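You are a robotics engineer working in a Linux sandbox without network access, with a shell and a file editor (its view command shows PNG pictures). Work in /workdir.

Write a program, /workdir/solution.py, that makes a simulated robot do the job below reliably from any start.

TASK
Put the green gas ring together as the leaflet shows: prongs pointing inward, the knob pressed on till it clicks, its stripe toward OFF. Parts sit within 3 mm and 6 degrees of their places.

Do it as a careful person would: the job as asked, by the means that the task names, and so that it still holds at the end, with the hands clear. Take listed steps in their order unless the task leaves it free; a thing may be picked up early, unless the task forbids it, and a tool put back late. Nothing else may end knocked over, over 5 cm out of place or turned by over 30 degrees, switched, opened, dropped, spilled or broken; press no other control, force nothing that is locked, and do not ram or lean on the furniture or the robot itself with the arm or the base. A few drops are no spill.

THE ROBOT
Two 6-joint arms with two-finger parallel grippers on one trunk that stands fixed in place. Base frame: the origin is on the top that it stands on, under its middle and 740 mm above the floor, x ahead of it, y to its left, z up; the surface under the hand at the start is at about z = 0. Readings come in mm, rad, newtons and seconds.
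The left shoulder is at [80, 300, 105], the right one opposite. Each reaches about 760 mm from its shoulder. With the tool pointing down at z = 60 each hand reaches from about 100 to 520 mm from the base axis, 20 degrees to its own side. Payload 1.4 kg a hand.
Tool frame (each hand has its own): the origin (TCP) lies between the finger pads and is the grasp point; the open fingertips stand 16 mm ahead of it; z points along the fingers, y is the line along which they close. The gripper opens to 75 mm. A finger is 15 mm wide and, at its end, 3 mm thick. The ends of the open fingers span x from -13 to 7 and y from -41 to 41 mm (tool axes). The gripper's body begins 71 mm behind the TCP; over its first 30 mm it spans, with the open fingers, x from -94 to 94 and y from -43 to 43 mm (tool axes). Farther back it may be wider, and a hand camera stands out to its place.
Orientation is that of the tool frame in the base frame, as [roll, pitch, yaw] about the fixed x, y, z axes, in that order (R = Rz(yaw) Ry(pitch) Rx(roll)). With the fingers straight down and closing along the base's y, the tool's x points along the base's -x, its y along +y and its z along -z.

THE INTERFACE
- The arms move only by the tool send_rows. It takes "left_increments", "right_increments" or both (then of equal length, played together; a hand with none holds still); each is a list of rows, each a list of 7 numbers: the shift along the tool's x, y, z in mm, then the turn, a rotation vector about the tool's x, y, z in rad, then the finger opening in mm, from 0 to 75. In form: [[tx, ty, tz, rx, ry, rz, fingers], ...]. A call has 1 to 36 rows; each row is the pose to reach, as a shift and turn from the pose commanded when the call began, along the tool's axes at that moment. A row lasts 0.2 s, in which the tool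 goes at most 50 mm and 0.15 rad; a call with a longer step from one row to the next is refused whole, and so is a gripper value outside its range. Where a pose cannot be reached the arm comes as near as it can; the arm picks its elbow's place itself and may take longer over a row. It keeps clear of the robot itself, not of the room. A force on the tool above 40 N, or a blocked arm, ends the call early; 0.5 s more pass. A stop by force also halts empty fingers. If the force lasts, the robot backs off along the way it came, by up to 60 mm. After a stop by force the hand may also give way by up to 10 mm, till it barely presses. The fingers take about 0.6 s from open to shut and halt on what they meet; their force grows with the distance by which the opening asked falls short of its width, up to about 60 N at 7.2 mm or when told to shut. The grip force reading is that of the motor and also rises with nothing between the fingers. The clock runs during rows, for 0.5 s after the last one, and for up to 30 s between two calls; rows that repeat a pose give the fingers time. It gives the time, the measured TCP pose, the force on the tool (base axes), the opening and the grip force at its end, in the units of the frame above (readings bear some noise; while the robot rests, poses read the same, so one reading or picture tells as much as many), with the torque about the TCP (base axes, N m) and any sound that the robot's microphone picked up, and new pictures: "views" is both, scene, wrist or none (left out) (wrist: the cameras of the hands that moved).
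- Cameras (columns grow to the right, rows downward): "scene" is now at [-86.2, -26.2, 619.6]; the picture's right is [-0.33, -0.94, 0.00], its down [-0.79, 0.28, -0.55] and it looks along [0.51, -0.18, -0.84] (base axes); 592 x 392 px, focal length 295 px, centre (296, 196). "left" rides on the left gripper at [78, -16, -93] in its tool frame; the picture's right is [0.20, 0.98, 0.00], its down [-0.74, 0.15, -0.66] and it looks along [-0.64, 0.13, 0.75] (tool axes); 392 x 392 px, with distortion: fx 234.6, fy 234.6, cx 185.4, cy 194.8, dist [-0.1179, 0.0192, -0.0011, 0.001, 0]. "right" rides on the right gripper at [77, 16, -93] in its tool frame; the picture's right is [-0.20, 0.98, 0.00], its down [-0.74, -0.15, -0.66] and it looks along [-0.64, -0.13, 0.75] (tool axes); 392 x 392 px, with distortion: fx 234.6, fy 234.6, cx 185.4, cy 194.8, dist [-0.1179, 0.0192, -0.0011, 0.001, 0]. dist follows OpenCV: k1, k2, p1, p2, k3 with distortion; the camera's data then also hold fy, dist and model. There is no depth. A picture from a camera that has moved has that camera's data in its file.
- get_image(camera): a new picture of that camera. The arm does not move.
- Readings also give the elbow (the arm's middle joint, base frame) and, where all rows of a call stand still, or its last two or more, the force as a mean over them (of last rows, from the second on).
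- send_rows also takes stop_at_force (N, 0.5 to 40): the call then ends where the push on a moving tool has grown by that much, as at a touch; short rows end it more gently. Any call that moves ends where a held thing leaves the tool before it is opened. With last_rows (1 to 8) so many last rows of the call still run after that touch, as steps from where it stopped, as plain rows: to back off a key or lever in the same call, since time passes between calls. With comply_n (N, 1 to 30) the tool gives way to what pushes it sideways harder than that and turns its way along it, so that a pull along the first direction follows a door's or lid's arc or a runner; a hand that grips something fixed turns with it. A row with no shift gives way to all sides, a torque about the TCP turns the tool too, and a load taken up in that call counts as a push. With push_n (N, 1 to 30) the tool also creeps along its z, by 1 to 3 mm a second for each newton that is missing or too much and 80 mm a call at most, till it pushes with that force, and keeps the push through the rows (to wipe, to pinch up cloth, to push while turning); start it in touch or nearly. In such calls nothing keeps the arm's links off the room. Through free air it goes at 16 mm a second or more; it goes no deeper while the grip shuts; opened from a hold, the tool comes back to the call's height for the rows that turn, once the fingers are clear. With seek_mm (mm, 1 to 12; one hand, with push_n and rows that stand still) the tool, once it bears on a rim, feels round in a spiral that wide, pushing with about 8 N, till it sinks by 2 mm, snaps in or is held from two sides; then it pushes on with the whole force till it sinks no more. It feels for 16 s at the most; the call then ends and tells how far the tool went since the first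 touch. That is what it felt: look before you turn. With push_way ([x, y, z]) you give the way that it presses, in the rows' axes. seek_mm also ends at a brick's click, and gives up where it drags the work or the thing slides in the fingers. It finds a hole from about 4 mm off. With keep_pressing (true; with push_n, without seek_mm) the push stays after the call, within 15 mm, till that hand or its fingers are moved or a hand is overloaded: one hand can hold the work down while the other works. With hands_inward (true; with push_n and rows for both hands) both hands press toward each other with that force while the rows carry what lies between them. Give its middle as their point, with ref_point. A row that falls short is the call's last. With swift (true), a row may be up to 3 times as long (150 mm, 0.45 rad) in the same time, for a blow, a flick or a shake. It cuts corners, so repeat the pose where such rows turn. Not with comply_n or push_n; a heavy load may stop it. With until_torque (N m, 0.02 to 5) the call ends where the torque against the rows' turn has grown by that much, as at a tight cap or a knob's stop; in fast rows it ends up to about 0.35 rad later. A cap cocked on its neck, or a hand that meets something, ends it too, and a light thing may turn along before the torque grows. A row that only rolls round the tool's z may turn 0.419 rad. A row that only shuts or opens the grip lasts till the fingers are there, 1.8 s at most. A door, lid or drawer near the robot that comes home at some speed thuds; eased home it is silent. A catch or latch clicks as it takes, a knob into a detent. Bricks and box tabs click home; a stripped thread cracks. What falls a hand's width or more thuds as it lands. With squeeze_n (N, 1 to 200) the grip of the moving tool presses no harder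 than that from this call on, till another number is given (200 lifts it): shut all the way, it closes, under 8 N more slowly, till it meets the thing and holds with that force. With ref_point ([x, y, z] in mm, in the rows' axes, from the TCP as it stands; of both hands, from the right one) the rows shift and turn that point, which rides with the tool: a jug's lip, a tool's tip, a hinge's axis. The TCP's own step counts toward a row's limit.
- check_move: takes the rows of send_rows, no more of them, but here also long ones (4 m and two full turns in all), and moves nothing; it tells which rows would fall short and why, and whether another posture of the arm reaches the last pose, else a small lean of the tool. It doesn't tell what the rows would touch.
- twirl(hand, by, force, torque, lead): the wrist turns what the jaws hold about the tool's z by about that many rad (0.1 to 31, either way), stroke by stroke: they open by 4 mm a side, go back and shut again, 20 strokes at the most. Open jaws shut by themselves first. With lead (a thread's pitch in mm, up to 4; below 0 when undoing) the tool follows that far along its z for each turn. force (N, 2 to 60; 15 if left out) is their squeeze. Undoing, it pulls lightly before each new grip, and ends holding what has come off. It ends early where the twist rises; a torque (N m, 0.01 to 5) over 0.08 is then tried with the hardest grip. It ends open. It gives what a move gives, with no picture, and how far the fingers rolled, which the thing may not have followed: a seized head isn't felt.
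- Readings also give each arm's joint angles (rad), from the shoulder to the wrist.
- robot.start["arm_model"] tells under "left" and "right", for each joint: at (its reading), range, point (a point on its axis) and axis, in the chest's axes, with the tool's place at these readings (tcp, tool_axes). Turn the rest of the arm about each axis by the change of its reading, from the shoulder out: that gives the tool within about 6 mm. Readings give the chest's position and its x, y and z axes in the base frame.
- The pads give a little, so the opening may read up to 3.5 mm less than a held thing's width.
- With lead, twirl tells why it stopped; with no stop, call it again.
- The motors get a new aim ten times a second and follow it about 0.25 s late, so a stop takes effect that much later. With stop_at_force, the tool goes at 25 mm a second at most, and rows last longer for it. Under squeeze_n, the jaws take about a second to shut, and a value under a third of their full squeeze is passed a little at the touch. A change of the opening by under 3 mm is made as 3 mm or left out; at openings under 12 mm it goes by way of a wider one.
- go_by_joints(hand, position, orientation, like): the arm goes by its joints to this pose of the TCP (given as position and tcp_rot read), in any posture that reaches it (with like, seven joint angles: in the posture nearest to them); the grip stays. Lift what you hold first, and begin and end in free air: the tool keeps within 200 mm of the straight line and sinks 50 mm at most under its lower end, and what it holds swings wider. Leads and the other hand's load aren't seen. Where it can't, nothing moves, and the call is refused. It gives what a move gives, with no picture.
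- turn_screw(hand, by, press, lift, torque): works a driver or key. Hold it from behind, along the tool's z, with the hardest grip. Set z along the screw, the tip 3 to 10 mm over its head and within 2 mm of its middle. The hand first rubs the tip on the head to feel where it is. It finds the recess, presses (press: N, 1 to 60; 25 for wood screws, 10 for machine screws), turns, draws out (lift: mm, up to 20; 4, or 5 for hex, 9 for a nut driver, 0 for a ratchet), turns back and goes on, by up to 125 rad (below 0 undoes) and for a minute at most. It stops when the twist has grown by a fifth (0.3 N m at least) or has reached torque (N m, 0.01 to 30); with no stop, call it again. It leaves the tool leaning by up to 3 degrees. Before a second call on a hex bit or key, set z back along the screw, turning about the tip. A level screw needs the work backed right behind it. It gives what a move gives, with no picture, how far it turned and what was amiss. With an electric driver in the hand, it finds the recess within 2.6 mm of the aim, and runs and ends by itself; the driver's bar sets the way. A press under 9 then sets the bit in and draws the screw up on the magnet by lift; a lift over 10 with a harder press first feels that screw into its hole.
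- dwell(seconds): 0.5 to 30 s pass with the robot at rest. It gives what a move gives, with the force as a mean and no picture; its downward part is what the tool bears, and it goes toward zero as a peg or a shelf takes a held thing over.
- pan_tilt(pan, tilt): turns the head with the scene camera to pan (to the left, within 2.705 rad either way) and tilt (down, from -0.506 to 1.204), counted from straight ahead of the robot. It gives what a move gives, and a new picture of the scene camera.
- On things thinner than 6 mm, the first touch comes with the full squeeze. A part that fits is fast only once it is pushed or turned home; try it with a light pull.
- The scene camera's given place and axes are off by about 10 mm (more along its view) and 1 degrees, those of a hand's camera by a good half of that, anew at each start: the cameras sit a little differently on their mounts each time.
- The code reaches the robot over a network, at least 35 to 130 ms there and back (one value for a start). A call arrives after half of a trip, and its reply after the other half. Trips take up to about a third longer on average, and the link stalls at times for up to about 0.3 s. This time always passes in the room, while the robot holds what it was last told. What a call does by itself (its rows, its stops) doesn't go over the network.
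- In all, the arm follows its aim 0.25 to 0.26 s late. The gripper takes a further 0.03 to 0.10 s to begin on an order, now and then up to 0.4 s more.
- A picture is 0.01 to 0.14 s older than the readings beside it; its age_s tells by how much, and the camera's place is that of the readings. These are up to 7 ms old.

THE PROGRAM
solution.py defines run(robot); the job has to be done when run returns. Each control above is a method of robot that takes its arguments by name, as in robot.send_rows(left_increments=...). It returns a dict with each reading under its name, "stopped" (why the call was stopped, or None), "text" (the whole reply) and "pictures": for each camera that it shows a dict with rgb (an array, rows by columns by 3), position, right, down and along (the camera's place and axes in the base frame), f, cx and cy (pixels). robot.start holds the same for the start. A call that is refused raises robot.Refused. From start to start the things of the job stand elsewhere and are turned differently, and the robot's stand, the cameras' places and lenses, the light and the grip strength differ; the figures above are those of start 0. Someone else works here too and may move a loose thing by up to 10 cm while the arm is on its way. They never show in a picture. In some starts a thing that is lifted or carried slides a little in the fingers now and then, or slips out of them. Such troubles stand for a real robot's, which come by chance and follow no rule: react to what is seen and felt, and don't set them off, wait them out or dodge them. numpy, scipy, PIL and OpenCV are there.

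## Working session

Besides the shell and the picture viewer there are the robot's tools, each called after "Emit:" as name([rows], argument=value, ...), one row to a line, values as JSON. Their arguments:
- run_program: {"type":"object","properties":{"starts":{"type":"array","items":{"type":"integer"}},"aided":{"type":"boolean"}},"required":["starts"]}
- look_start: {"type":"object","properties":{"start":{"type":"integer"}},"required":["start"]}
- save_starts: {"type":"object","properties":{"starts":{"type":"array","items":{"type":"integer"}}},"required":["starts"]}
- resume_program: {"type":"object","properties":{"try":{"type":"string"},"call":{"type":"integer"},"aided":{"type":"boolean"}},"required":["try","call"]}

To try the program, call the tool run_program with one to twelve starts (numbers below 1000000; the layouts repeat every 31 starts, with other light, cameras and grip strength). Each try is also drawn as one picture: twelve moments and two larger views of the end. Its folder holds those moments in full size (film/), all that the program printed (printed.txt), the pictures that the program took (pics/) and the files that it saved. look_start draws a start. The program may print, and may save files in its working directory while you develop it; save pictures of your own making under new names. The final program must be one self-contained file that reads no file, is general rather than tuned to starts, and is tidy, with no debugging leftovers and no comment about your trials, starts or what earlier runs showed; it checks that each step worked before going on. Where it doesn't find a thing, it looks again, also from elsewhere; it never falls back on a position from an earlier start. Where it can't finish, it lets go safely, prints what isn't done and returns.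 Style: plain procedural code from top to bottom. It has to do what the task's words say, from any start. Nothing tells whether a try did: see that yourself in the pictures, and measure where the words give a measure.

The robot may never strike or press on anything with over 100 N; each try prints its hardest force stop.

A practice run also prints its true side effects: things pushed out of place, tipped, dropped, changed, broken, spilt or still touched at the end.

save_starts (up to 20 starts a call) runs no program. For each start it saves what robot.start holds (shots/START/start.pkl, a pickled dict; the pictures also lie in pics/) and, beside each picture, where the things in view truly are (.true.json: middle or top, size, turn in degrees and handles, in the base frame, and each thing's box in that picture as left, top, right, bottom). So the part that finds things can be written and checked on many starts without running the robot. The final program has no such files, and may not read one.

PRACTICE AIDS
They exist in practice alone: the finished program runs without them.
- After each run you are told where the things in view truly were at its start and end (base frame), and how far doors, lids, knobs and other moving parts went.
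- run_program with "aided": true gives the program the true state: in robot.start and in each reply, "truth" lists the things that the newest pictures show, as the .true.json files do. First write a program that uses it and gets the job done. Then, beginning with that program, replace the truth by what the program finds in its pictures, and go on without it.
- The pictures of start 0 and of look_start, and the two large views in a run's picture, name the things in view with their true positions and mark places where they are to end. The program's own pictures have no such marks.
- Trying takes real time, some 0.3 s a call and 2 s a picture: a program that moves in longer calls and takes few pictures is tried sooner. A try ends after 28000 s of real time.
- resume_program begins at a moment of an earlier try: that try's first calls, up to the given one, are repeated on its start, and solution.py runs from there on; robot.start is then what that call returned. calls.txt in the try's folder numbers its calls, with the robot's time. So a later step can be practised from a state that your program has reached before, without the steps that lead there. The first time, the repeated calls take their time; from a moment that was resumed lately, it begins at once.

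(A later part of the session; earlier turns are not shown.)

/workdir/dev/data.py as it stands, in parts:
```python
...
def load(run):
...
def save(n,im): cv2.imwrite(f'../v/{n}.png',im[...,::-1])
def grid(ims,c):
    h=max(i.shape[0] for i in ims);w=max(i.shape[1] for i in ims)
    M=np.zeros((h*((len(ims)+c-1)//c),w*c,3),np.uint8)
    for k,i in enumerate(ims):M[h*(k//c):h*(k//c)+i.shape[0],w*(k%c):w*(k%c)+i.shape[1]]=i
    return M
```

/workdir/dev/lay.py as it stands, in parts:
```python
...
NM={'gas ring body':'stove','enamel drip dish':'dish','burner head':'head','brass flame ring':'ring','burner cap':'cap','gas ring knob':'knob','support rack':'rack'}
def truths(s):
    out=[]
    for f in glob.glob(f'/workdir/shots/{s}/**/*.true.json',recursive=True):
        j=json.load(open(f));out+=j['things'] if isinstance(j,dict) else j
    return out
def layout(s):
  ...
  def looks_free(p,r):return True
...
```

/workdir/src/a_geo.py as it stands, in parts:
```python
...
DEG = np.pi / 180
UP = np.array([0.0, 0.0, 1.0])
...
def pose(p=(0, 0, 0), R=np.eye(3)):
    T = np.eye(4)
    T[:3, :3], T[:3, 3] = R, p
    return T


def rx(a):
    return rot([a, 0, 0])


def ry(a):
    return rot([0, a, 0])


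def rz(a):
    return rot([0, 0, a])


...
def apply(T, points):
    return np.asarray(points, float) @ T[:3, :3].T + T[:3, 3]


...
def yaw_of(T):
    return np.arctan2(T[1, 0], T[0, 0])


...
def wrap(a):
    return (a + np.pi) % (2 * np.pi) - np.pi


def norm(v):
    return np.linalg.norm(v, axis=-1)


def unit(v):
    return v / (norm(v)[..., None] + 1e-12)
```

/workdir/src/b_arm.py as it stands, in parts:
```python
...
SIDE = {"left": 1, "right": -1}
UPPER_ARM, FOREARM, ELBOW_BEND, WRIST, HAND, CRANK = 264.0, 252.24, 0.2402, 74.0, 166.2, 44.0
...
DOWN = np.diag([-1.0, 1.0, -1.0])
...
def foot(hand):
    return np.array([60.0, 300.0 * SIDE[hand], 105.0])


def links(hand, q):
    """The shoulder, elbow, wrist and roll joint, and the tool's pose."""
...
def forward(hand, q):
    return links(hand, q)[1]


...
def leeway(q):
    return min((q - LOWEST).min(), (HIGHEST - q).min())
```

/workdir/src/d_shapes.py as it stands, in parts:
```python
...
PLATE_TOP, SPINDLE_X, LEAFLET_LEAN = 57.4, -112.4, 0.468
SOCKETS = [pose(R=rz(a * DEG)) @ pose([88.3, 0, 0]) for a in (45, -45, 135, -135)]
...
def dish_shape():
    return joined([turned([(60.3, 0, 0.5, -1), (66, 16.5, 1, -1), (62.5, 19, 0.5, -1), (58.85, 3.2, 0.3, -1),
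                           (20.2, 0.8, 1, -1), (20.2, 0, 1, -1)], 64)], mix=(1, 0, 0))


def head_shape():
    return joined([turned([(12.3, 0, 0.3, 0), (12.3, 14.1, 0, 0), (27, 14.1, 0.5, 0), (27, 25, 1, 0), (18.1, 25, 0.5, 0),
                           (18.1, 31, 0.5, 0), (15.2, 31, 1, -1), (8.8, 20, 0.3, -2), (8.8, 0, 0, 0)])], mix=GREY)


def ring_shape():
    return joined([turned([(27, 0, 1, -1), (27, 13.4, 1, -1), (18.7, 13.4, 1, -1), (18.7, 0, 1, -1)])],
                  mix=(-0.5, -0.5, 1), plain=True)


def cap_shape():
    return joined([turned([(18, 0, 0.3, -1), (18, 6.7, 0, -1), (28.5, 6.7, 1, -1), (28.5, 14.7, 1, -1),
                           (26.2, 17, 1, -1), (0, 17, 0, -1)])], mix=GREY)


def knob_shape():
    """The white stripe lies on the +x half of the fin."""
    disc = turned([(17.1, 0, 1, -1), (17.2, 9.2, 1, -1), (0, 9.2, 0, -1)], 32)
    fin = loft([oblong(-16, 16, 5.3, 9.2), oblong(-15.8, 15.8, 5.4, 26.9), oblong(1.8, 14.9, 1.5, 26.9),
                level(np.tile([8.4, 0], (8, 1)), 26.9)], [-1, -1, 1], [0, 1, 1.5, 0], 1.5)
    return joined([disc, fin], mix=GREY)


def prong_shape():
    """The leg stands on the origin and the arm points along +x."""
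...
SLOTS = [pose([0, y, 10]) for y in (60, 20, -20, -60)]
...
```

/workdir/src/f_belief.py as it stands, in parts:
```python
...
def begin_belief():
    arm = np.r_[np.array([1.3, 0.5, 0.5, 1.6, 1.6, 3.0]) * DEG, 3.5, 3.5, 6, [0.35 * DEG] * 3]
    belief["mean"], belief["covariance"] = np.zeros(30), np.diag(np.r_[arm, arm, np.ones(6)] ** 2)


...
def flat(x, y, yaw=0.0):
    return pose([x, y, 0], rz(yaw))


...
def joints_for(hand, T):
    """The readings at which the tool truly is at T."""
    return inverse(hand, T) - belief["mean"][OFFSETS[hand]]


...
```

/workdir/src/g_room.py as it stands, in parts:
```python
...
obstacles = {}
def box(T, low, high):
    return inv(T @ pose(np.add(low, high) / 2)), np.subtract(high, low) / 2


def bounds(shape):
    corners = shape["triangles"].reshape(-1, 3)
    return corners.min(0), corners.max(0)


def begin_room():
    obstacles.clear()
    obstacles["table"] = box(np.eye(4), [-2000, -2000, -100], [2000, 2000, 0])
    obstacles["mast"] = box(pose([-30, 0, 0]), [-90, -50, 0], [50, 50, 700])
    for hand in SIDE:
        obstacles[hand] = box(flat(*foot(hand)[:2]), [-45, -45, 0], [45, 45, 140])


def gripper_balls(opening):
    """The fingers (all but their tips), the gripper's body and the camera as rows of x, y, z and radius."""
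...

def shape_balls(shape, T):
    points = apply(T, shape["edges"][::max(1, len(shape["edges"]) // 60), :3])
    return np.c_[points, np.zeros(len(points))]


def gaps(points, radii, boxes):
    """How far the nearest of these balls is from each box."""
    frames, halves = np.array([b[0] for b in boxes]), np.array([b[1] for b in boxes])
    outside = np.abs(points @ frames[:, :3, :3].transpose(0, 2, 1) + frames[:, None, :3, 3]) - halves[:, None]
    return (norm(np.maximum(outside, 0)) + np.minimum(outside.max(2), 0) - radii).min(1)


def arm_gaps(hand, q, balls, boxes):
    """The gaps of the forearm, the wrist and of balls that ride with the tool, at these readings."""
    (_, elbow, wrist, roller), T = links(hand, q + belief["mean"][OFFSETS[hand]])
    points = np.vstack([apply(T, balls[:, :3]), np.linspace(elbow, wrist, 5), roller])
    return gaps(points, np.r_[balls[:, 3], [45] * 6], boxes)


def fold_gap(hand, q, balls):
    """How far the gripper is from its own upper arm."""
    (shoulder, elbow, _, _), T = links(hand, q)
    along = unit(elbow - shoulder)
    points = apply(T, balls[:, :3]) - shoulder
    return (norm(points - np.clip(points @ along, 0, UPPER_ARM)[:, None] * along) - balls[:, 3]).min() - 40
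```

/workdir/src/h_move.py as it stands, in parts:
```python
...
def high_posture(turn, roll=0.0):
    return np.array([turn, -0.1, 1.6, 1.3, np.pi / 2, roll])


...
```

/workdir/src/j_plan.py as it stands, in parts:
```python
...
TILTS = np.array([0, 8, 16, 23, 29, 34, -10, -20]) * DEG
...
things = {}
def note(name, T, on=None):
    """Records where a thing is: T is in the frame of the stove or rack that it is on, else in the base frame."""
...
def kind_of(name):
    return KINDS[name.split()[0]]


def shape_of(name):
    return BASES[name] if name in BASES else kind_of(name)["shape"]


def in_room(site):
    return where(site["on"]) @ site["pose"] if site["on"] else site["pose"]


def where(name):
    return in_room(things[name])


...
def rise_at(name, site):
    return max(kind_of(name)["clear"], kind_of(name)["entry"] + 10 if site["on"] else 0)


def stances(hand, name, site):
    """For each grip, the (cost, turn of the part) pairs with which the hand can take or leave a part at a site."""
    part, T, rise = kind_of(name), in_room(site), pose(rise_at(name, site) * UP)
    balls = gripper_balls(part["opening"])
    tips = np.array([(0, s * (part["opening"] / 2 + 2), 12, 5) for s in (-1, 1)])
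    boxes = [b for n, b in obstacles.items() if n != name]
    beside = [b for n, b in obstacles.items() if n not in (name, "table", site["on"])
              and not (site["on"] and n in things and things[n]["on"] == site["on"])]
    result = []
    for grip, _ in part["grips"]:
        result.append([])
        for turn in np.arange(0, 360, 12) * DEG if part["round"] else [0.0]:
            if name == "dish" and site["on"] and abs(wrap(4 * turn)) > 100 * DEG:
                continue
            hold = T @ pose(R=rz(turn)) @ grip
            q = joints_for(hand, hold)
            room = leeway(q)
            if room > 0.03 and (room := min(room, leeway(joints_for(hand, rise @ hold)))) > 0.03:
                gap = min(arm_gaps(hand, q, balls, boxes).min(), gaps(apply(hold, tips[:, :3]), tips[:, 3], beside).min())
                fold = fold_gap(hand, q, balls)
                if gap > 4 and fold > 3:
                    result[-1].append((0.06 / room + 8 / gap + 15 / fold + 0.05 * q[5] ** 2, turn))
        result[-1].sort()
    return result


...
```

```bash
cd /workdir/dev; export OMP_NUM_THREADS=1 OPENBLAS_NUM_THREADS=1; python3 - <<'E'
src=open('sc2.py').read().split('def balls')[0];exec(src)
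def balls(p,op):
    b=[tuple(x) for x in p[7:19].reshape(-1,4)]
    for x,y,z,r in p[19:].reshape(-1,4):
        b+=[(x,s*(op/2+y),z,r) for s in (-1,1)]
    return np.array(b)
def parts(p,P):
    J,T,O=P;b=np.where((O>50)[:,None,None],balls(p,75),balls(p,24))
    X=b[...,:3]@T[:,:3,:3].transpose(0,2,1)+T[:,None,:3,3]
    al=unit(J[:,1]-J[:,0]);D=X-J[:,None,0];t=np.clip((D*al[:,None]).sum(-1),0,264)
    g1=norm(D-t[...,None]*al[:,None])-p[0]
    F=X-foot('left')*[1,1,0]
    o=np.abs(F-[p[1],0,0])-p[2:5]
    g2=norm(np.maximum(o,0))+np.minimum(o.max(-1),0)
    o=np.abs(F)-p[[5,5,6]]
    g3=norm(np.maximum(o,0))+np.minimum(o.max(-1),0)
    return np.stack([g1,g2,g3],-1)-b[...,3:4]
def gap(p,P):return parts(p,P).min((1,2))
for seed in range(5):
    rng=np.random.default_rng(seed)
    p0=np.array([40,2,30,95,62,36,145, 87,-22,-117,18, -44,0,-130,45, 0,0,-85,35,  0,14,-63,15, -45,14,-63,15, -3,2,-8,17.])
    def res(p):return np.r_[gap(p,Pb),np.minimum(gap(p,Po)+2,0)*.7,(p-p0)*.15]
    r=least_squares(res,p0+rng.normal(0,6,len(p0))*(seed>0),loss='soft_l1',f_scale=4,max_nfev=40)
    g=gap(r.x,Pb);W=parts(r.x,Pb);print(seed,'%.0f'%r.cost,np.percentile(g,[1,5,25,50,75,95,99]).round(1),r.x.round(0).astype(int).tolist(),np.bincount(W.min(1).argmin(1)),np.bincount(W.min(2).argmin(1)),flush=True)
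E
```

```text
0 3954 [-10.   -6.4  -2.5  -0.    2.6   6.7  10.8] [22, 1, 13, 81, 54, 17, 135, 82, -20, -119, 39, -38, -2, -118, 60, 7, -3, -85, 48, 1, 15, -60, 36, -41, -13, -64, 64, -1, 1, -6, 34] [437 169  26] [205  27  12  66  73  40  44  51 114]
1 3768 [-10.   -6.5  -2.3  -0.1   2.6   6.6   9.8] [20, 1, 12, 78, 52, 15, 134, 82, -19, -119, 41, -44, 0, -152, 56, -17, 16, -77, 57, 0, 15, -61, 39, -49, -4, -62, 59, -2, 1, -7, 37] [438 170  24] [206  18  30  75  70  26  38  54 115]
2 3744 [-9.9 -6.4 -2.4 -0.1  2.6  6.6  9.8] [22, 1, 13, 80, 54, 17, 135, 82, -19, -119, 39, -43, 0, -156, 54, -26, 4, -80, 66, 1, 16, -60, 36, -43, -10, -63, 62, -1, 1, -6, 35] [440 168  24] [206  15  32  68  72  31  43  51 114]
3 3741 [-9.9 -6.4 -2.5 -0.1  2.5  6.4  9.8] [24, 1, 14, 83, 56, 19, 132, 82, -20, -119, 37, -46, 0, -167, 54, -26, 4, -81, 63, 0, 14, -59, 35, -38, -11, -62, 60, 1, 2, -4, 30] [452 166  14] [206  16  35  71  73  34  44  46 107]
4 3938 [-10.   -6.3  -2.5  -0.1   2.6   6.7  11.1] [21, 1, 12, 80, 54, 17, 134, 83, -20, -119, 39, -43, 0, -143, 55, 4, -6, -86, 53, 1, 16, -60, 36, -40, -13, -65, 65, -1, 1, -6, 35] [438 170  24] [204  17  22  61  72  45  47  50 114]
```

```bash
cd /workdir; python3 - <<'E'
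import re
p='src/g_room.py';s=open(p).read()
s=s[:s.index('def fold_gap')]+'''def fold_gap(hand, q, opening):
    """How far the gripper is from where the robot would stop it for its own upper arm and pedestal."""
    (shoulder, elbow, _, _), T = links(hand, q)
    balls = np.array([(82, -19 * SIDE[hand], -119, 39), (-43, 0, -156, 54), (-26, 0, -80, 66)]
                     + [(x, s * (opening / 2 + y), z, r) for s in (-1, 1)
                        for x, y, z, r in ((1, 16, -60, 36), (-43, -10, -63, 62), (-1, 1, -6, 35))])
    points, along = apply(T, balls[:, :3]), unit(elbow - shoulder)
    nearest = shoulder + np.clip((points - shoulder) @ along, 0, UPPER_ARM)[:, None] * along
    return min((norm(points - nearest) - balls[:, 3]).min() - 22, gaps(points, balls[:, 3], PEDESTAL[hand]).min())


PEDESTAL = {hand: [box(flat(*foot(hand)[:2]), [-x, -y, 0], [x, y, z]) for x, y, z in ((14, 80, 54), (17, 17, 135))]
            for hand in SIDE}
'''
s=s.replace("[-45, -45, 0], [45, 45, 140])","[-36, -40, 0], [36, 40, 140])")
open(p,'w').write(s)
E
cd dev; export OMP_NUM_THREADS=1 OPENBLAS_NUM_THREADS=1; python3 - <<'E'
from lay import *
begin_belief()
print(forward('left',high_posture(-0.9)).round(1))
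ks=['tofu','board','plunger','buffer','drain','press','nut']
for s in range(31):
    L=layout(s);tr=truths(s)
    own=np.array([T[:2,3] for n,T in L.items() if n!='leaflet'])
    o=[t for t in tr if t['name'] not in NM and 'prong' not in t['name'] and t['name']!='leaflet']
    d=sorted((round(norm(own-t['centre'][:2]).min()),t['name'][:12],int(t['foot_top_z'][1])) for t in o)
    tall=[x for x in d if x[2]>50]
    lf={(tuple(t['centre'][:2]),t['yaw']) for t in tr if t['name']=='leaflet'}
    print(s,own[:,1].min().round(),own[:,1].max().round(),d[:1],tall[:1],lf)
E
```

```text
[[ -0.6  -0.8   0.2 229.6]
 [ -0.7   0.6   0.3 513.7]
 [ -0.3   0.   -0.9 203.8]
 [  0.    0.    0.    1. ]]
0 -499.0 136.0 [(215, 'rubber buffe', 16)] [(237, 'wooden plung', 58)] set()
1 231.0 819.0 [(439, 'press bar', 14)] [(591, 'long side bo', 70)] {((569.0, -185.0), -90.0)}
2 -192.0 408.0 [(167, 'rubber buffe', 16)] [(241, 'wooden plung', 58)] {((622.0, 67.0), -90.0), ((569.0, -585.0), -90.0)}
3 -155.0 429.0 [(233, 'rubber buffe', 16)] [(236, 'wooden plung', 58)] {((605.0, 75.0), -90.0)}
4 -221.0 352.0 [(264, 'drain plate', 12)] [(281, 'wooden plung', 58)] {((606.0, -30.0), -90.0)}
5 169.0 712.0 [(467, 'press bar', 14)] [(472, 'tofu press b', 134)] {((607.0, 368.0), -93.0), ((569.0, -285.0), -90.0)}
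6 -453.0 199.0 [(139, 'drain plate', 12)] [(142, 'wooden plung', 58)] {((613.0, -56.0), -92.0)}
7 -476.0 208.0 [(113, 'drain plate', 12)] [(127, 'wooden plung', 58)] {((579.0, -93.0), -94.0)}
8 -218.0 470.0 [(97, 'rubber buffe', 16)] [(246, 'wooden plung', 58)] {((600.0, 184.0), -91.0)}
9 18.0 720.0 [(304, 'tofu press b', 134)] [(304, 'tofu press b', 134)] {((569.0, -285.0), -90.0)}
10 -149.0 430.0 [(220, 'rubber buffe', 16)] [(254, 'wooden plung', 58)] {((581.0, 121.0), -91.0)}
11 48.0 722.0 [(335, 'tofu press b', 134)] [(335, 'tofu press b', 134)] {((569.0, -285.0), -90.0)}
12 -234.0 286.0 [(251, 'wooden plung', 58)] [(251, 'wooden plung', 58)] {((592.0, -48.0), -98.0)}
13 -225.0 427.0 [(133, 'rubber buffe', 16)] [(215, 'wooden plung', 58)] {((616.0, 85.0), -90.0)}
14 153.0 750.0 [(465, 'press bar', 14)] [(466, 'tofu press b', 134)] {((569.0, -285.0), -90.0)}
15 155.0 701.0 [(466, 'tofu press b', 134)] [(466, 'tofu press b', 134)] {((569.0, -285.0), -90.0)}
16 28.0 693.0 [(315, 'press bar', 14)] [(351, 'tofu press b', 134)] {((569.0, -285.0), -90.0)}
17 -484.0 113.0 [(213, 'rubber buffe', 16)] [(248, 'wooden plung', 58)] {((548.0, 49.0), -42.0)}
18 153.0 737.0 [(442, 'press bar', 14)] [(448, 'tofu press b', 134)] {((569.0, -285.0), -90.0), ((579.0, 382.0), -89.0)}
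19 46.0 676.0 [(331, 'press bar', 14)] [(359, 'tofu press b', 134)] {((606.0, 307.0), -88.0), ((569.0, -285.0), -90.0)}
20 -92.0 420.0 [(225, 'rubber buffe', 16)] [(307, 'wooden plung', 58)] {((557.0, 182.0), -91.0), ((519.0, -535.0), -90.0)}
21 -242.0 400.0 [(267, 'drain plate', 12)] [(272, 'wooden plung', 58)] {((588.0, -63.0), -89.0)}
22 -288.0 253.0 [(198, 'drain plate', 12)] [(230, 'wooden plung', 58)] {((587.0, 112.0), -90.0)}
23 -168.0 437.0 [(187, 'rubber buffe', 16)] [(268, 'wooden plung', 58)] {((612.0, 103.0), -92.0)}
24 -23.0 544.0 [(234, 'drain plate', 12)] [(242, 'wooden plung', 58)] {((519.0, -435.0), -90.0), ((549.0, 269.0), -96.0)}
25 109.0 606.0 [(246, 'wooden plung', 58)] [(246, 'wooden plung', 58)] {((519.0, -335.0), -90.0), ((549.0, 355.0), -90.0)}
26 -487.0 144.0 [(116, 'rubber buffe', 16)] [] {((498.0, 112.0), -52.0)}
27 -356.0 299.0 [(150, 'drain plate', 12)] [(215, 'wooden plung', 58)] {((590.0, -14.0), -95.0)}
28 -58.0 474.0 [(197, 'rubber buffe', 16)] [(257, 'wooden plung', 58)] {((593.0, 218.0), -95.0)}
29 -503.0 137.0 [(194, 'wooden plung', 58)] [(194, 'wooden plung', 58)] set()
30 -336.0 455.0 [(102, 'wooden plung', 58)] [(102, 'wooden plung', 58)] {((519.0, -635.0), -90.0), ((544.0, 138.0), -96.0)}
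```

```bash
cd /workdir; python3 - <<'E'
p='src/j_plan.py';s=open(p).read()
a=s.index('TILTS =');b=s.index('BASES =')
s=s[:a]+'''TILTS = (0, 8, 16, 23, 29, 34, 39, -10, -19, -27, -34)


def grips(tips, width, opening, turns=(0,), tilts=TILTS, x=0, cost=0, frame=np.eye(4)):
    """Tool poses in a part's frame: the fingertips that high, the tool tilted about the line along which they close."""
    return [dict(pose=frame @ pose([x, 0, tips + 6 * np.cos(tilt) + 7 * abs(np.sin(tilt))], rz(turn) @ ry(-tilt) @ DOWN)
                 @ pose([0, 0, -10]), width=width, opening=opening, cost=cost + 3 * tilt ** 2)
            for turn in np.multiply(turns, DEG) for tilt in np.multiply(tilts, DEG)]


def kind(shape, grips, clear, entry, seats, round=True):
    """clear: the rise that frees the open fingers; entry: how deep the part goes into its seat."""
    return dict(shape=shape, grips=grips, clear=clear, entry=entry, seats=seats, round=round)


KINDS = {
    "dish": kind(dish_shape(), grips(0, 3, 26, (0, 180), frame=pose([0, 60.6, 6], rx(-14 * DEG))), 24, 17,
                 [pose([0, 0, 56.8])]),
    "head": kind(head_shape(), grips(11.5, 54, 74) + grips(11.5, 54, 64, cost=1), 28, 12.5, [pose([0, 0, 61.5])]),
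    "ring": kind(ring_shape(), grips(3, 54, 74) + grips(3, 54, 64, cost=1), 22, 6, [pose([0, 0, 86.5])]),
    "cap": kind(cap_shape(), grips(6.5, 57, 75) + grips(6.5, 57, 66, cost=1), 21, 6.7, [pose([0, 0, 93.7])]),
    "prong": kind(prong_shape(), grips(46, 6, 24, (0, 180), TILTS + (46, 53), x=1)
                  + grips(48, 62, 75, (90, -90), x=20.1, cost=5), 30, 14,
                  [T @ pose([0, 0, 56.5], rz(np.pi)) for T in SOCKETS], False),
    "knob": kind(knob_shape(), grips(10.5, 10.6, 32, (0, 180), TILTS + (45,))
                 + grips(1.5, 34.4, 52, range(0, 360, 20), cost=2.5), 30, 8.5, [pose([SPINDLE_X, 0, 60.4])], False),
}
'''+s[b:]
a=s.index('def stances');
s=s[:a]+'''def stances(hand, name, site, grips):
    """For each grip, the (cost, turn of the part) pairs with which the hand can take or leave a part at a site."""
    T, rise = in_room(site), pose(rise_at(name, site) * UP)
    boxes = [b for n, b in obstacles.items() if n != name]
    beside = [b for n, b in obstacles.items() if n not in (name, "table", site["on"])
              and not (site["on"] and n in things and things[n]["on"] == site["on"])]
    turns = np.arange(0, 360, 12) * DEG if kind_of(name)["round"] else [0.0]
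    if name == "dish" and site["on"]:
        turns = [turn for turn in turns if abs(wrap(4 * turn)) < 100 * DEG]
    result = []
    for grip in grips:
        balls, tips = gripper_balls(grip["opening"]), tip_balls(grip["opening"])
        result.append([])
        for turn in turns:
            hold = T @ pose(R=rz(turn)) @ grip["pose"]
            q = joints_for(hand, hold)
            if leeway(q) < 0.03 or leeway(above := joints_for(hand, rise @ hold)) < 0.03:
                continue
            fold = min(fold_gap(hand, q, grip["opening"]), fold_gap(hand, above, grip["opening"])) + 3
            gap = min(arm_gaps(hand, q, balls, boxes).min(), gaps(apply(hold, tips[:, :3]), tips[:, 3], beside).min())
            if gap > 4 and fold > 1:
                result[-1].append((0.06 / min(leeway(q), leeway(above)) + 8 / gap + 20 / fold + 0.05 * q[5] ** 2, turn))
        result[-1].sort()
    return result


def legs(name, source, target):
    """The ways to carry a part between two sites, each given by its stances for both hands; cheap ones first."""
    found = [dict(cost=5 + cost + leaves[0][0] + grip["cost"], hand=hand, grip=grip, turn=turn)
             for hand in SIDE for grip, takes, leaves in zip(kind_of(name)["grips"], source[hand], target[hand])
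             if leaves for cost, turn in takes]
    return sorted(found, key=lambda leg: leg["cost"])


def all_stances(name, site):
    return {hand: stances(hand, name, site, kind_of(name)["grips"]) for hand in SIDE}


def least_cost(name, source, target):
    return min([leg["cost"] for leg in legs(name, source, target)[:1]] + [np.inf])


def free_sites(name, base, seats):
    taken = [t["pose"] for n, t in things.items() if t["on"] == base and n.split()[0] == name.split()[0]]
    return [dict(pose=T, on=base) for T in seats if all(norm((T - U)[:3, 3]) > 20 for U in taken)]


def free_seats(name):
    return free_sites(name, "stove", kind_of(name)["seats"])


def halfway_sites(name, goal):
    """Where a part can be set down to be taken again with another hand or grip."""
    if name.startswith("prong"):
        return free_seats(name) + free_sites(name, "rack", SLOTS)
    radius = bounds(shape_of(name))[1][0]
    boxes = [b for n, b in obstacles.items() if n not in (name, "table")]
    middle = (where(name)[:3, 3] + in_room(goal)[:3, 3]) / 2
    spots = [np.array([x, y, 10.0]) for x in range(140, 441, 30) for y in range(-520, 800, 30)]
    spots = [p for p in spots if gaps(p[None], radius + 30, boxes).min() > 0 and looks_free(p, radius + 25)]
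    chosen = []
    for p in sorted(spots, key=lambda p: norm(p - middle)):
        if all(norm(p - c) > 80 for c in chosen) and len(chosen) < 8:
            chosen.append(p)
    yaws = [0] if kind_of(name)["round"] else np.arange(0, 360, 60) * DEG
    return [dict(pose=flat(p[0], p[1], yaw), on=None) for p in chosen for yaw in yaws]


def plan(name, goal):
    """The next site for a part on its way to a goal, and the legs that lead there."""
    source, target = all_stances(name, things[name]), all_stances(name, goal)
    if least_cost(name, source, target) < 13:
        return goal, legs(name, source, target)
    sites = [goal] + halfway_sites(name, goal)
    options = [target] + [all_stances(name, site) for site in sites[1:]]
    first = [least_cost(name, source, option) for option in options]
    last = [0] + [least_cost(name, option, target) for option in options[1:]]
    if np.isinf(np.add(first, last)).all():
        last = [min(least_cost(name, option, then) + rest for then, rest in zip(options, last) if rest < np.inf)
                if cost < np.inf else cost for option, cost in zip(options, first)]
    best = np.argmin(np.add(first, last))
    return sites[best], legs(name, source, options[best]) if first[best] + last[best] < np.inf else []


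def next_prong(names):
    """The free socket that is hardest to serve, and the prong that gets there most easily."""
    sources = {name: all_stances(name, things[name]) for name in names}
    choices = []
    for seat in free_seats("prong"):
        target = all_stances(names[0], seat)
        cost, _, name = min((least_cost(n, source, target), least_cost(n, source, source), n) for n, source in sources.items())
        choices.append((cost, name, seat))
    return max(choices, key=lambda choice: choice[0])[1:]


'''
open(p,'w').write(s)
p='src/g_room.py';s=open(p).read()
s=s.replace('''def shape_balls''','''def tip_balls(opening):
    return np.array([(0, s * (opening / 2 + 1), 12, 5) for s in (-1, 1)])


def shape_balls''')
open(p,'w').write(s)
p='dev/lay.py';s=open(p).read()
a=s.index("    txt=[]")
s=s[:a]+'''    txt=[];todo=[f'prong {k}' for k in range(4)]
    for n in ['dish','head','ring','cap']+['prong']*4+['knob']:
        if n=='prong':n,goal=next_prong(todo);todo.remove(n)
        else:goal=free_seats(n)[0]
        if n not in things:continue
        t=''
        for it in range(4):
            site,lg=plan(n,goal)
            if not lg:t+='FAIL';note(n,goal['pose'],'stove');break
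            g=lg[0]['grip'];t+='%s%+d%s(%.0f)'%(lg[0]['hand'][0],-np.arcsin(g['pose'][2,0])/DEG,'' if g['opening']==kind_of(n)['grips'][0]['opening'] else '*',lg[0]['cost']-5);note(n,site['pose'],site['on'])
            if site is goal:break
            t+='>'
        txt.append(n[0]+':'+t)
    print(s,' '.join(txt),'%.0fs'%(time.time()-t0),flush=True)
'''
open(p,'w').write(s)
E
cd dev; export OMP_NUM_THREADS=1 OPENBLAS_NUM_THREADS=1; (python3 lay.py $(seq 0 15) > /tmp/l1 2>&1 & python3 lay.py $(seq 16 30) > /tmp/l2 2>&1; wait); cat /tmp/l1 /tmp/l2
```

```text
0 d:l+7(2) h:r+8(2) r:r+8(1) c:r+8(1) p:r-10*(7) p:r+0(2) p:r+0(2) p:r+8(1) k:r+8(2) 7s
1 d:l+7(2) h:l+8(1) r:l+16(1) c:l+8(1) p:l+0(3)>l+23(2) p:l+0(2) p:l+0(2) p:l+8(1) k:l+0(2) 6s
2 d:l+7(2) h:l+0(2) c:l+16(1) p:r+16(2)>l+8(2) p:r+23*(8) p:l+23(2) p:r+16(1) k:l+16(1) 6s
3 d:l+7(2) h:l+0(2) r:l-34(3) c:l+8(1) p:r+16(2)>l+8(2) p:r+29*(7) p:r+23*(7) p:r+16(1) k:r+23(3) 7s
4 d:l+7(2) h:r+16(2) r:l+16(1) c:r+16(2) p:r+16(2)>l-26(4) p:r+16*(7) p:r+16*(7) p:r+8(1) k:r+8(2) 7s
5 d:l+7(2) h:l+8(1) r:l+8(1) c:l+0(2) p:l+0*(7) p:l+0(2) p:l+0(2) p:l+8(1) k:l+0(2) 5s
6 d:l+7(2) h:r+8(1) r:r+16(1) c:r-10(2) p:r-10(2)>r+16(2) p:r+0(2) p:r+0(2) p:r-10(2) k:r-10(2) 5s
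7 d:l+7(2) h:r+16(2) r:r-10(2) c:r+16(2) p:r-10*(8) p:r+0(2) p:r+0(2) p:r+8(1) k:r+0(1) 5s
8 d:l+7(2) h:l-10(2) r:l+8(1) c:l+23(2) p:r+23(2)>l+8(2) p:l+23*(7) p:l+23(2) p:r+23(1) k:l+23(2) 5s
9 d:l+7(2) h:l+0(1) r:l+23(2) c:l+8(1) p:l+0*(7) p:l-10(3) p:l+8(2) p:l+8(1) k:l+8(2) 4s
10 d:l+7(2) h:l+0(2) r:l-10(2) c:r+23(2) p:l+0(3) p:r+16(2)>l+8(2) p:r+16*(7) p:r+16(1) k:l+0(2) 5s
11 d:l+7(2) h:l+8(1) r:l+8(1) c:l+8(1) p:l+16(2) p:l+8(2) p:l+8(2) p:l+8(1) k:l+8*(4) 4s
12 d:l+7(2) h:l+8(1) r:r+8(2) c:r+16(2) p:r+8(2)>l-19(3) p:r-10(3) p:r+0(3) p:r+16(1) k:l+23*(5) 6s
13 d:l+7(2) h:l+8(1) r:l+0(2) c:l+8(1) p:r+23*(7) p:l+0(4) p:l+39(3) p:r+16(1) k:r+16(2) 5s
14 d:l+7(2) h:l+0(1) r:l+16(1) c:l-10(2) p:l+8*(7) p:l+16*(7) p:l+8(2) p:l+16(1) k:l+0(3) 5s
15 d:l+7(2) h:l+8(1) r:l+8(1) c:l-10(2) p:l-10*(7) p:l+0(2) p:l+0(2) p:l+8(1) k:l+8*(6) 4s
16 d:l+7(2) h:l+8(1) r:l+0(2) c:l+8(1) p:l-10*(7) p:l-19(5) p:l+8(2) p:l+8(2) k:FAIL 16s
17 d:r+7(2) h:r+8(1) r:r+8(1) c:r+8(1) p:r+23(2)>l+46(3) p:r+23*(7) p:r+46(3) p:r+39*(8) k:r+8(1) 5s
18 d:l+7(2) h:l+8(1) r:l+8(1) c:l+0(2) p:l+8*(7) p:l+8*(7) p:l+8(2) p:l+8(2) k:l+0*(5) 4s
19 d:l+7(2) h:l+16(2) r:l+8(1) c:l+8(1) p:l-10*(7) p:l-10(4) p:l+8(2) p:l+8(1) k:l+0(3) 5s
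20 d:l+7(2) h:l+0(2) r:l-26(4) c:l+23(2) p:l+16*(7) p:l+0(2) p:l+8(2) p:r+16(1) k:l+8*(4) 6s
21 d:l+7(2) h:r+16(2) r:l+16(1) c:l+23(2) p:l+29(2)>r+29(3) p:r+16*(8) p:l+39(3) p:r+8(1) k:l+0(2) 6s
22 d:l+7(2) h:r+16(2) r:r+29(2) c:r+16(2) p:r-10(4)>r+29(3) p:r+16*(7) p:r-10(4) p:r+16(1) k:l+8(2) 5s
23 d:l+7(2) h:r+23(2) r:l-10(2) c:l+8(1) p:r+16(2)>l+16(2) p:r+23*(7) p:l+16(2) p:r+16(1) k:r+16(2) 5s
24 d:l+7(2) h:l+8(1) r:l+0(3) c:l+8(1) p:r+29(2) p:l+8(2) p:l+8(2) p:l+0(2) k:r+0(1)>l+0(3) 19s
25 d:l+7(2) h:l+0(2) r:l+8(1) c:l+8(2) p:l+8*(7) p:l+8*(7) p:l+8(2) p:l+8(2) k:l+8*(6) 5s
26 d:l+7(2) h:r+0(2) r:r+16(1) c:r+16(1) p:r+16(2)>r+8(2) p:r-19*(7) p:r+16(2) p:r+23(1) k:FAIL 17s
27 d:l+7(2) h:l+16(2) r:l+8(2) c:r-19(2) p:r+16(2)>l-10(3) p:r+16(1)>l+16(2) p:l+39(3) p:r+16(1) k:r+8(2) 6s
28 d:l+7(2) h:l+8(1) r:l-19(2) c:l+8(1) p:l+16*(7) p:l+0(4) p:l+16(2) p:r+23(1) k:l+8(2) 6s
29 d:l+7(2) h:r+8(1) r:r+8(1) c:r+8(1) p:r+8*(7) p:r+8*(7) p:r+8(2) p:r+8(1) k:r+0*(5) 6s
30 d:l+7(2) h:l+8(1) r:l+8(2) c:r+16(1) p:r+16(2)>l+8(2) p:r+16(1)>l+16(2) p:l+23(2) p:r+16(1) k:r+8(2) 7s
```

```bash
cd /workdir/dev; export OMP_NUM_THREADS=1 OPENBLAS_NUM_THREADS=1; python3 - <<'E'
from lay import *
for s in (16,26):
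    L=layout(s);begin_belief();begin_room();things.clear()
    for n,T in L.items():
        if n!='leaflet':note(n,T)
    obstacles['leaflet']=box(L.get('leaflet',L['stove']@pose([140,0,0]))@pose(R=ry(LEAFLET_LEAN)),[0,-210,-50],[100,210,297])
    print(s,L['knob'][:2,3],yaw_of(L['knob'])/DEG,L['stove'][:2,3])
    out=[]
    for h in SIDE:
      for g in KINDS['knob']['grips']:
        hold=L['knob']@g['pose'];q=joints_for(h,hold)
        names=[n for n in obstacles if n!='knob']
        G=arm_gaps(h,q,gripper_balls(g['opening']),[obstacles[n] for n in names])
        out.append((min(leeway(q),leeway(joints_for(h,pose(30*UP)@hold))),h,g['opening'],round(-np.arcsin(g['pose'][2,0])/DEG),q.round(2),names[G.argmin()],G.min().round()))
    out.sort(key=lambda o:-o[0])
    for o in out[:4]:print(o)
from PIL import Image
ims=[cv2.resize(np.array(Image.open(glob.glob(f'/workdir/shots/{s}/**/*scene.png',recursive=True)[0]).convert('RGB')),None,fx=1.7,fy=1.7) for s in (16,26,0,29)]
save('a',grid(ims,2))
E
```

```text
16 [519. 211.] 83.0 [308.   387.14]
(np.float64(1.175007268579221), 'left', 52, 39, array([0.24, 0.4 , 1.88, 0.2 , 1.75, 0.23]), 'leaflet', np.float64(-50.0))
(np.float64(1.1578184057528944), 'left', 52, 39, array([ 0.17,  0.39,  1.9 ,  0.18,  1.49, -0.1 ]), 'leaflet', np.float64(-52.0))
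(np.float64(1.1491534109926633), 'left', 52, 39, array([ 0.11,  0.43,  1.83,  0.28,  1.24, -0.43]), 'leaflet', np.float64(-45.0))
(np.float64(1.096820602623627), 'left', 52, 34, array([ 0.18,  0.44,  1.78,  0.33,  1.5 , -0.1 ]), 'leaflet', np.float64(-51.0))
26 [ 702. -248.] 156.0 [ 360.66 -151.34]
(np.float64(-0.08980000000000002), 'left', 32, 0, array([0.69, 1.39, 0.24, 1.52, 1.57, 0.27]), 'table', np.float64(-31.0))
(np.float64(-0.08980000000000002), 'left', 32, 8, array([0.7 , 1.37, 0.24, 1.39, 1.61, 0.28]), 'table', np.float64(-28.0))
(np.float64(-0.08980000000000002), 'left', 32, 16, array([0.71, 1.37, 0.24, 1.27, 1.65, 0.28]), 'stove', np.float64(-27.0))
(np.float64(-0.08980000000000002), 'left', 32, 23, array([0.72, 1.36, 0.24, 1.15, 1.69, 0.28]), 'stove', np.float64(-27.0))
```

View /workdir/v/a.png

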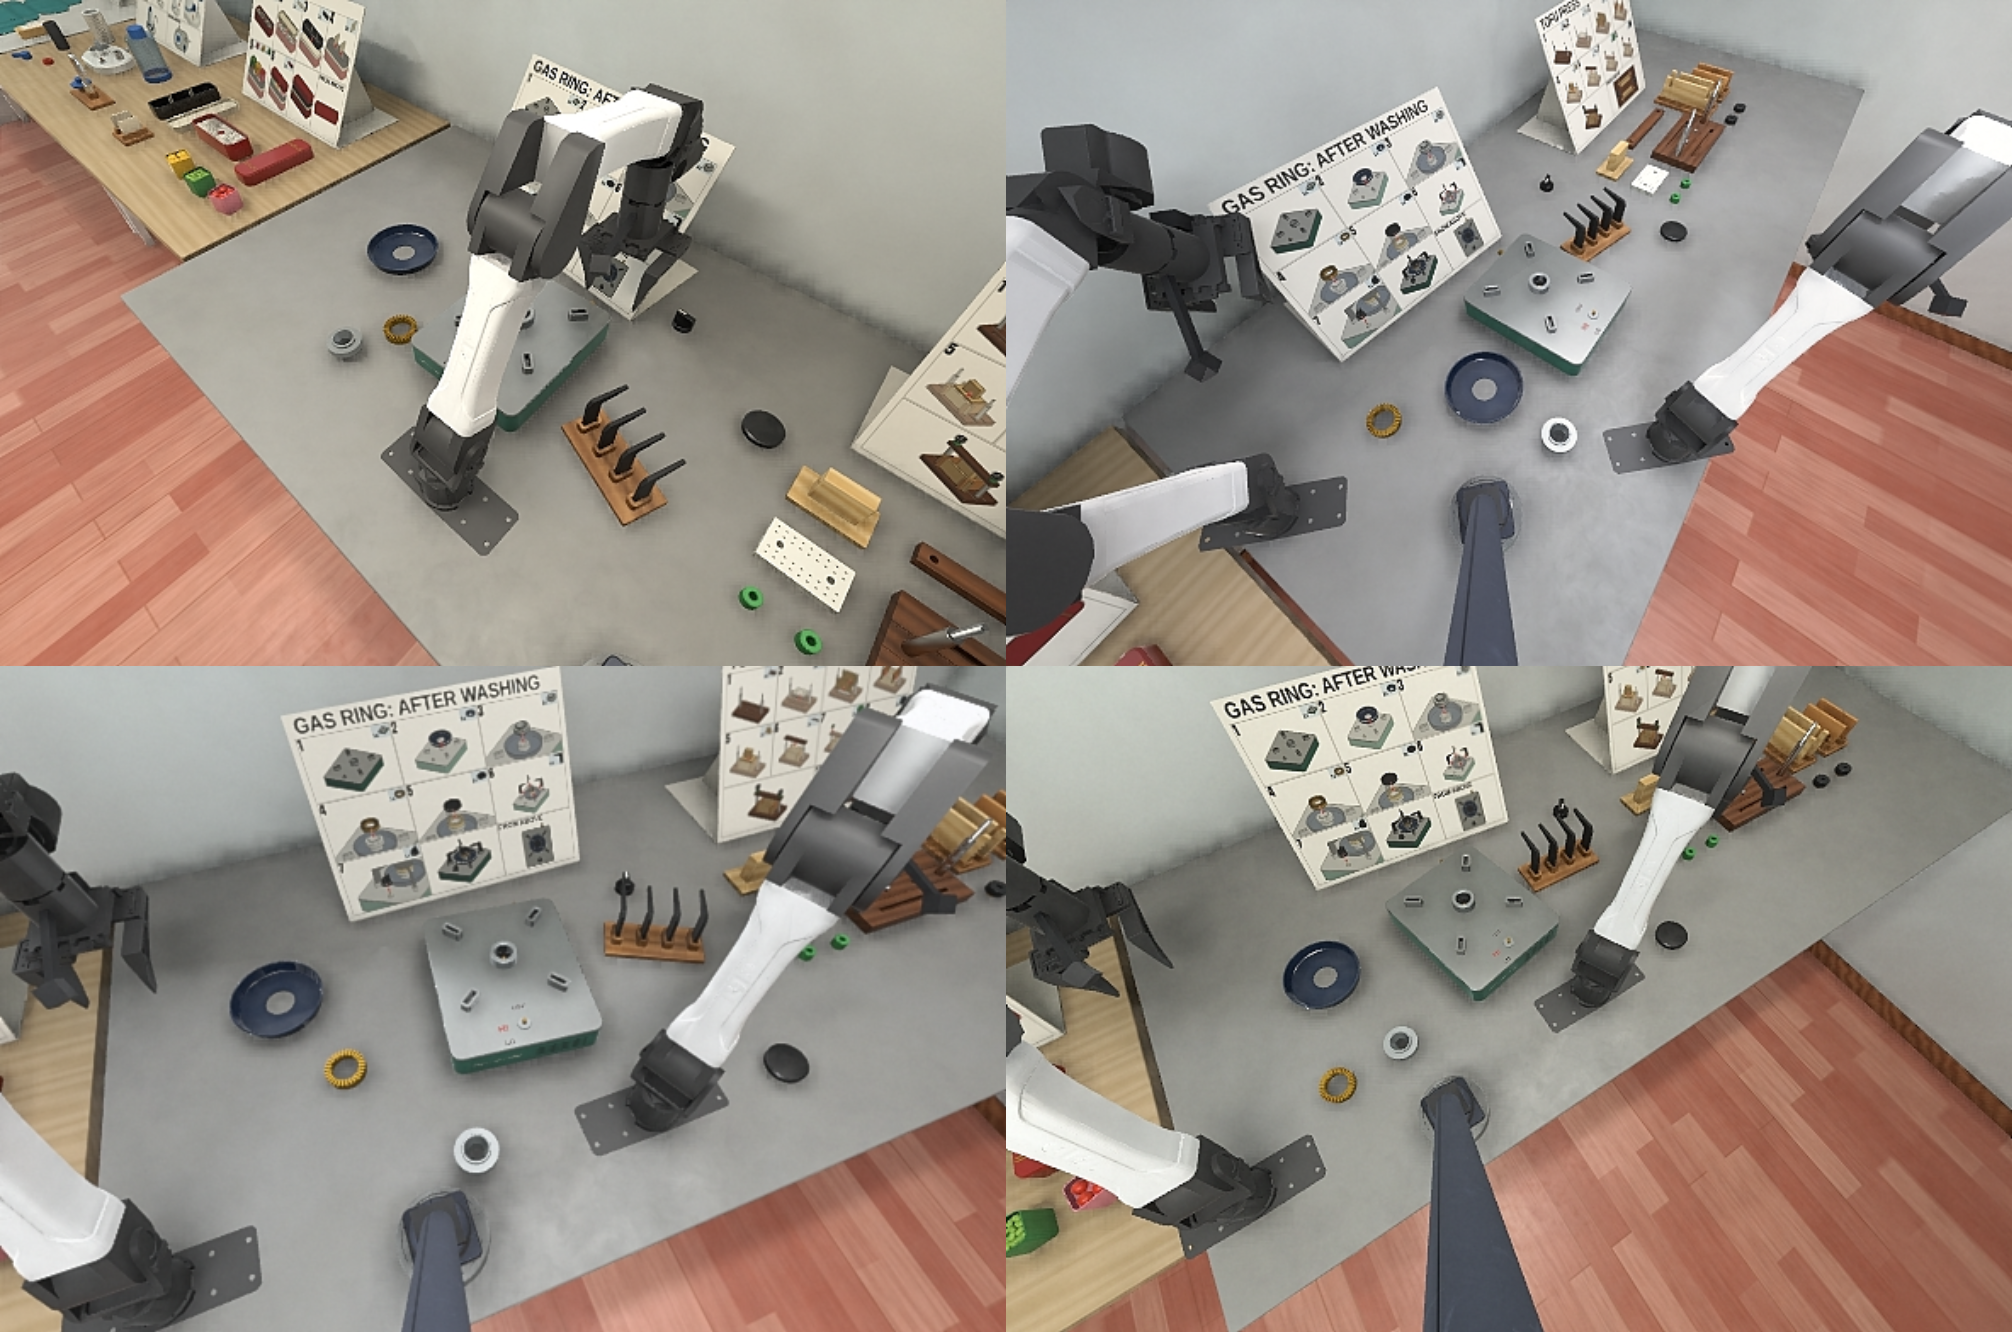

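```bash
cd /workdir/dev; export OMP_NUM_THREADS=1 OPENBLAS_NUM_THREADS=1; python3 - <<'E'
from lay import *
L=layout(26);begin_belief();begin_room();things.clear()
for n,T in L.items():
    if n!='leaflet':note(n,T)
obstacles['leaflet']=box(L['leaflet']@pose(R=ry(LEAFLET_LEAN)),[0,-210,-50],[100,210,297])
names=[n for n in obstacles if n!='knob'];h='right'
def ext(T):
    W=apply(T,[-CRANK,0,-HAND])-foot(h);M=rz(-np.arctan2(W[1],W[0]))@T[:3,:3];p=np.arctan2(M[0,2],M[2,2])
    return np.hypot(norm(W[:2])-20-WRIST*np.sin(p),W[2]-WRIST*np.cos(p))
for g in grips(14,10,32,(180,),(39,45,50,55,60))+grips(1.5,34,52,(200,210),(39,45,50)):
    hold=L['knob']@g['pose'];q=joints_for(h,hold)
    G=arm_gaps(h,q,gripper_balls(g['opening']),[obstacles[n] for n in names])
    print(g['opening'],round(-np.arcsin(g['pose'][2,0])/DEG),q.round(2),ext(hold).round(),ext(pose(30*UP)@hold).round(),names[G.argmin()],G.min().round(),hold[2,3].round())
import pickle
print(pickle.load(open('/workdir/shots/26/start.pkl','rb'))['chest position'])
from PIL import Image
im=np.array(Image.open(glob.glob('/workdir/shots/26/**/*scene.png',recursive=True)[0]).convert('RGB'))
im2=np.array(Image.open('/workdir/runs/013_start13/film/09_415s.png').convert('RGB'));print(im2.shape)
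a=cv2.resize((255*(im[60:240,0:200]/255)**.5).astype(np.uint8),None,fx=4,fy=4,interpolation=cv2.INTER_CUBIC)
save('a',np.hstack([a,cv2.resize((255*(im2/255)**.6).astype(np.uint8),(int(720*im2.shape[1]/im2.shape[0]),720))]))
E
```

```text
32 39 [0.14 1.3  0.24 1.   1.91 0.46] 536.0 545.0 table 22.0 31.0
32 45 [0.16 1.21 0.46 0.78 1.97 0.43] 513.0 522.0 table 15.0 30.0
32 50 [0.17 1.05 0.82 0.5  2.01 0.41] 495.0 503.0 table 4.0 30.0
32 55 [0.19 0.97 1.02 0.28 2.06 0.38] 478.0 485.0 table -7.0 29.0
32 60 [0.2  0.93 1.17 0.09 2.1  0.34] 461.0 468.0 table -17.0 28.0
52 39 [0.1  1.32 0.24 0.91 1.68 0.13] 518.0 527.0 table 15.0 18.0
52 45 [0.11 1.05 0.84 0.48 1.69 0.13] 493.0 501.0 table 2.0 18.0
52 50 [0.11 0.96 1.06 0.26 1.71 0.12] 473.0 481.0 table -8.0 17.0
52 39 [ 0.08  1.32  0.24  0.9   1.55 -0.02] 517.0 525.0 table 15.0 18.0
52 45 [ 0.08  1.03  0.86  0.46  1.55 -0.02] 492.0 499.0 table 2.0 18.0
52 50 [ 0.08  0.95  1.08  0.24  1.55 -0.02] 472.0 479.0 table -8.0 17.0
[-0.0, -0.2, 105.1]
(400, 640, 3)
```

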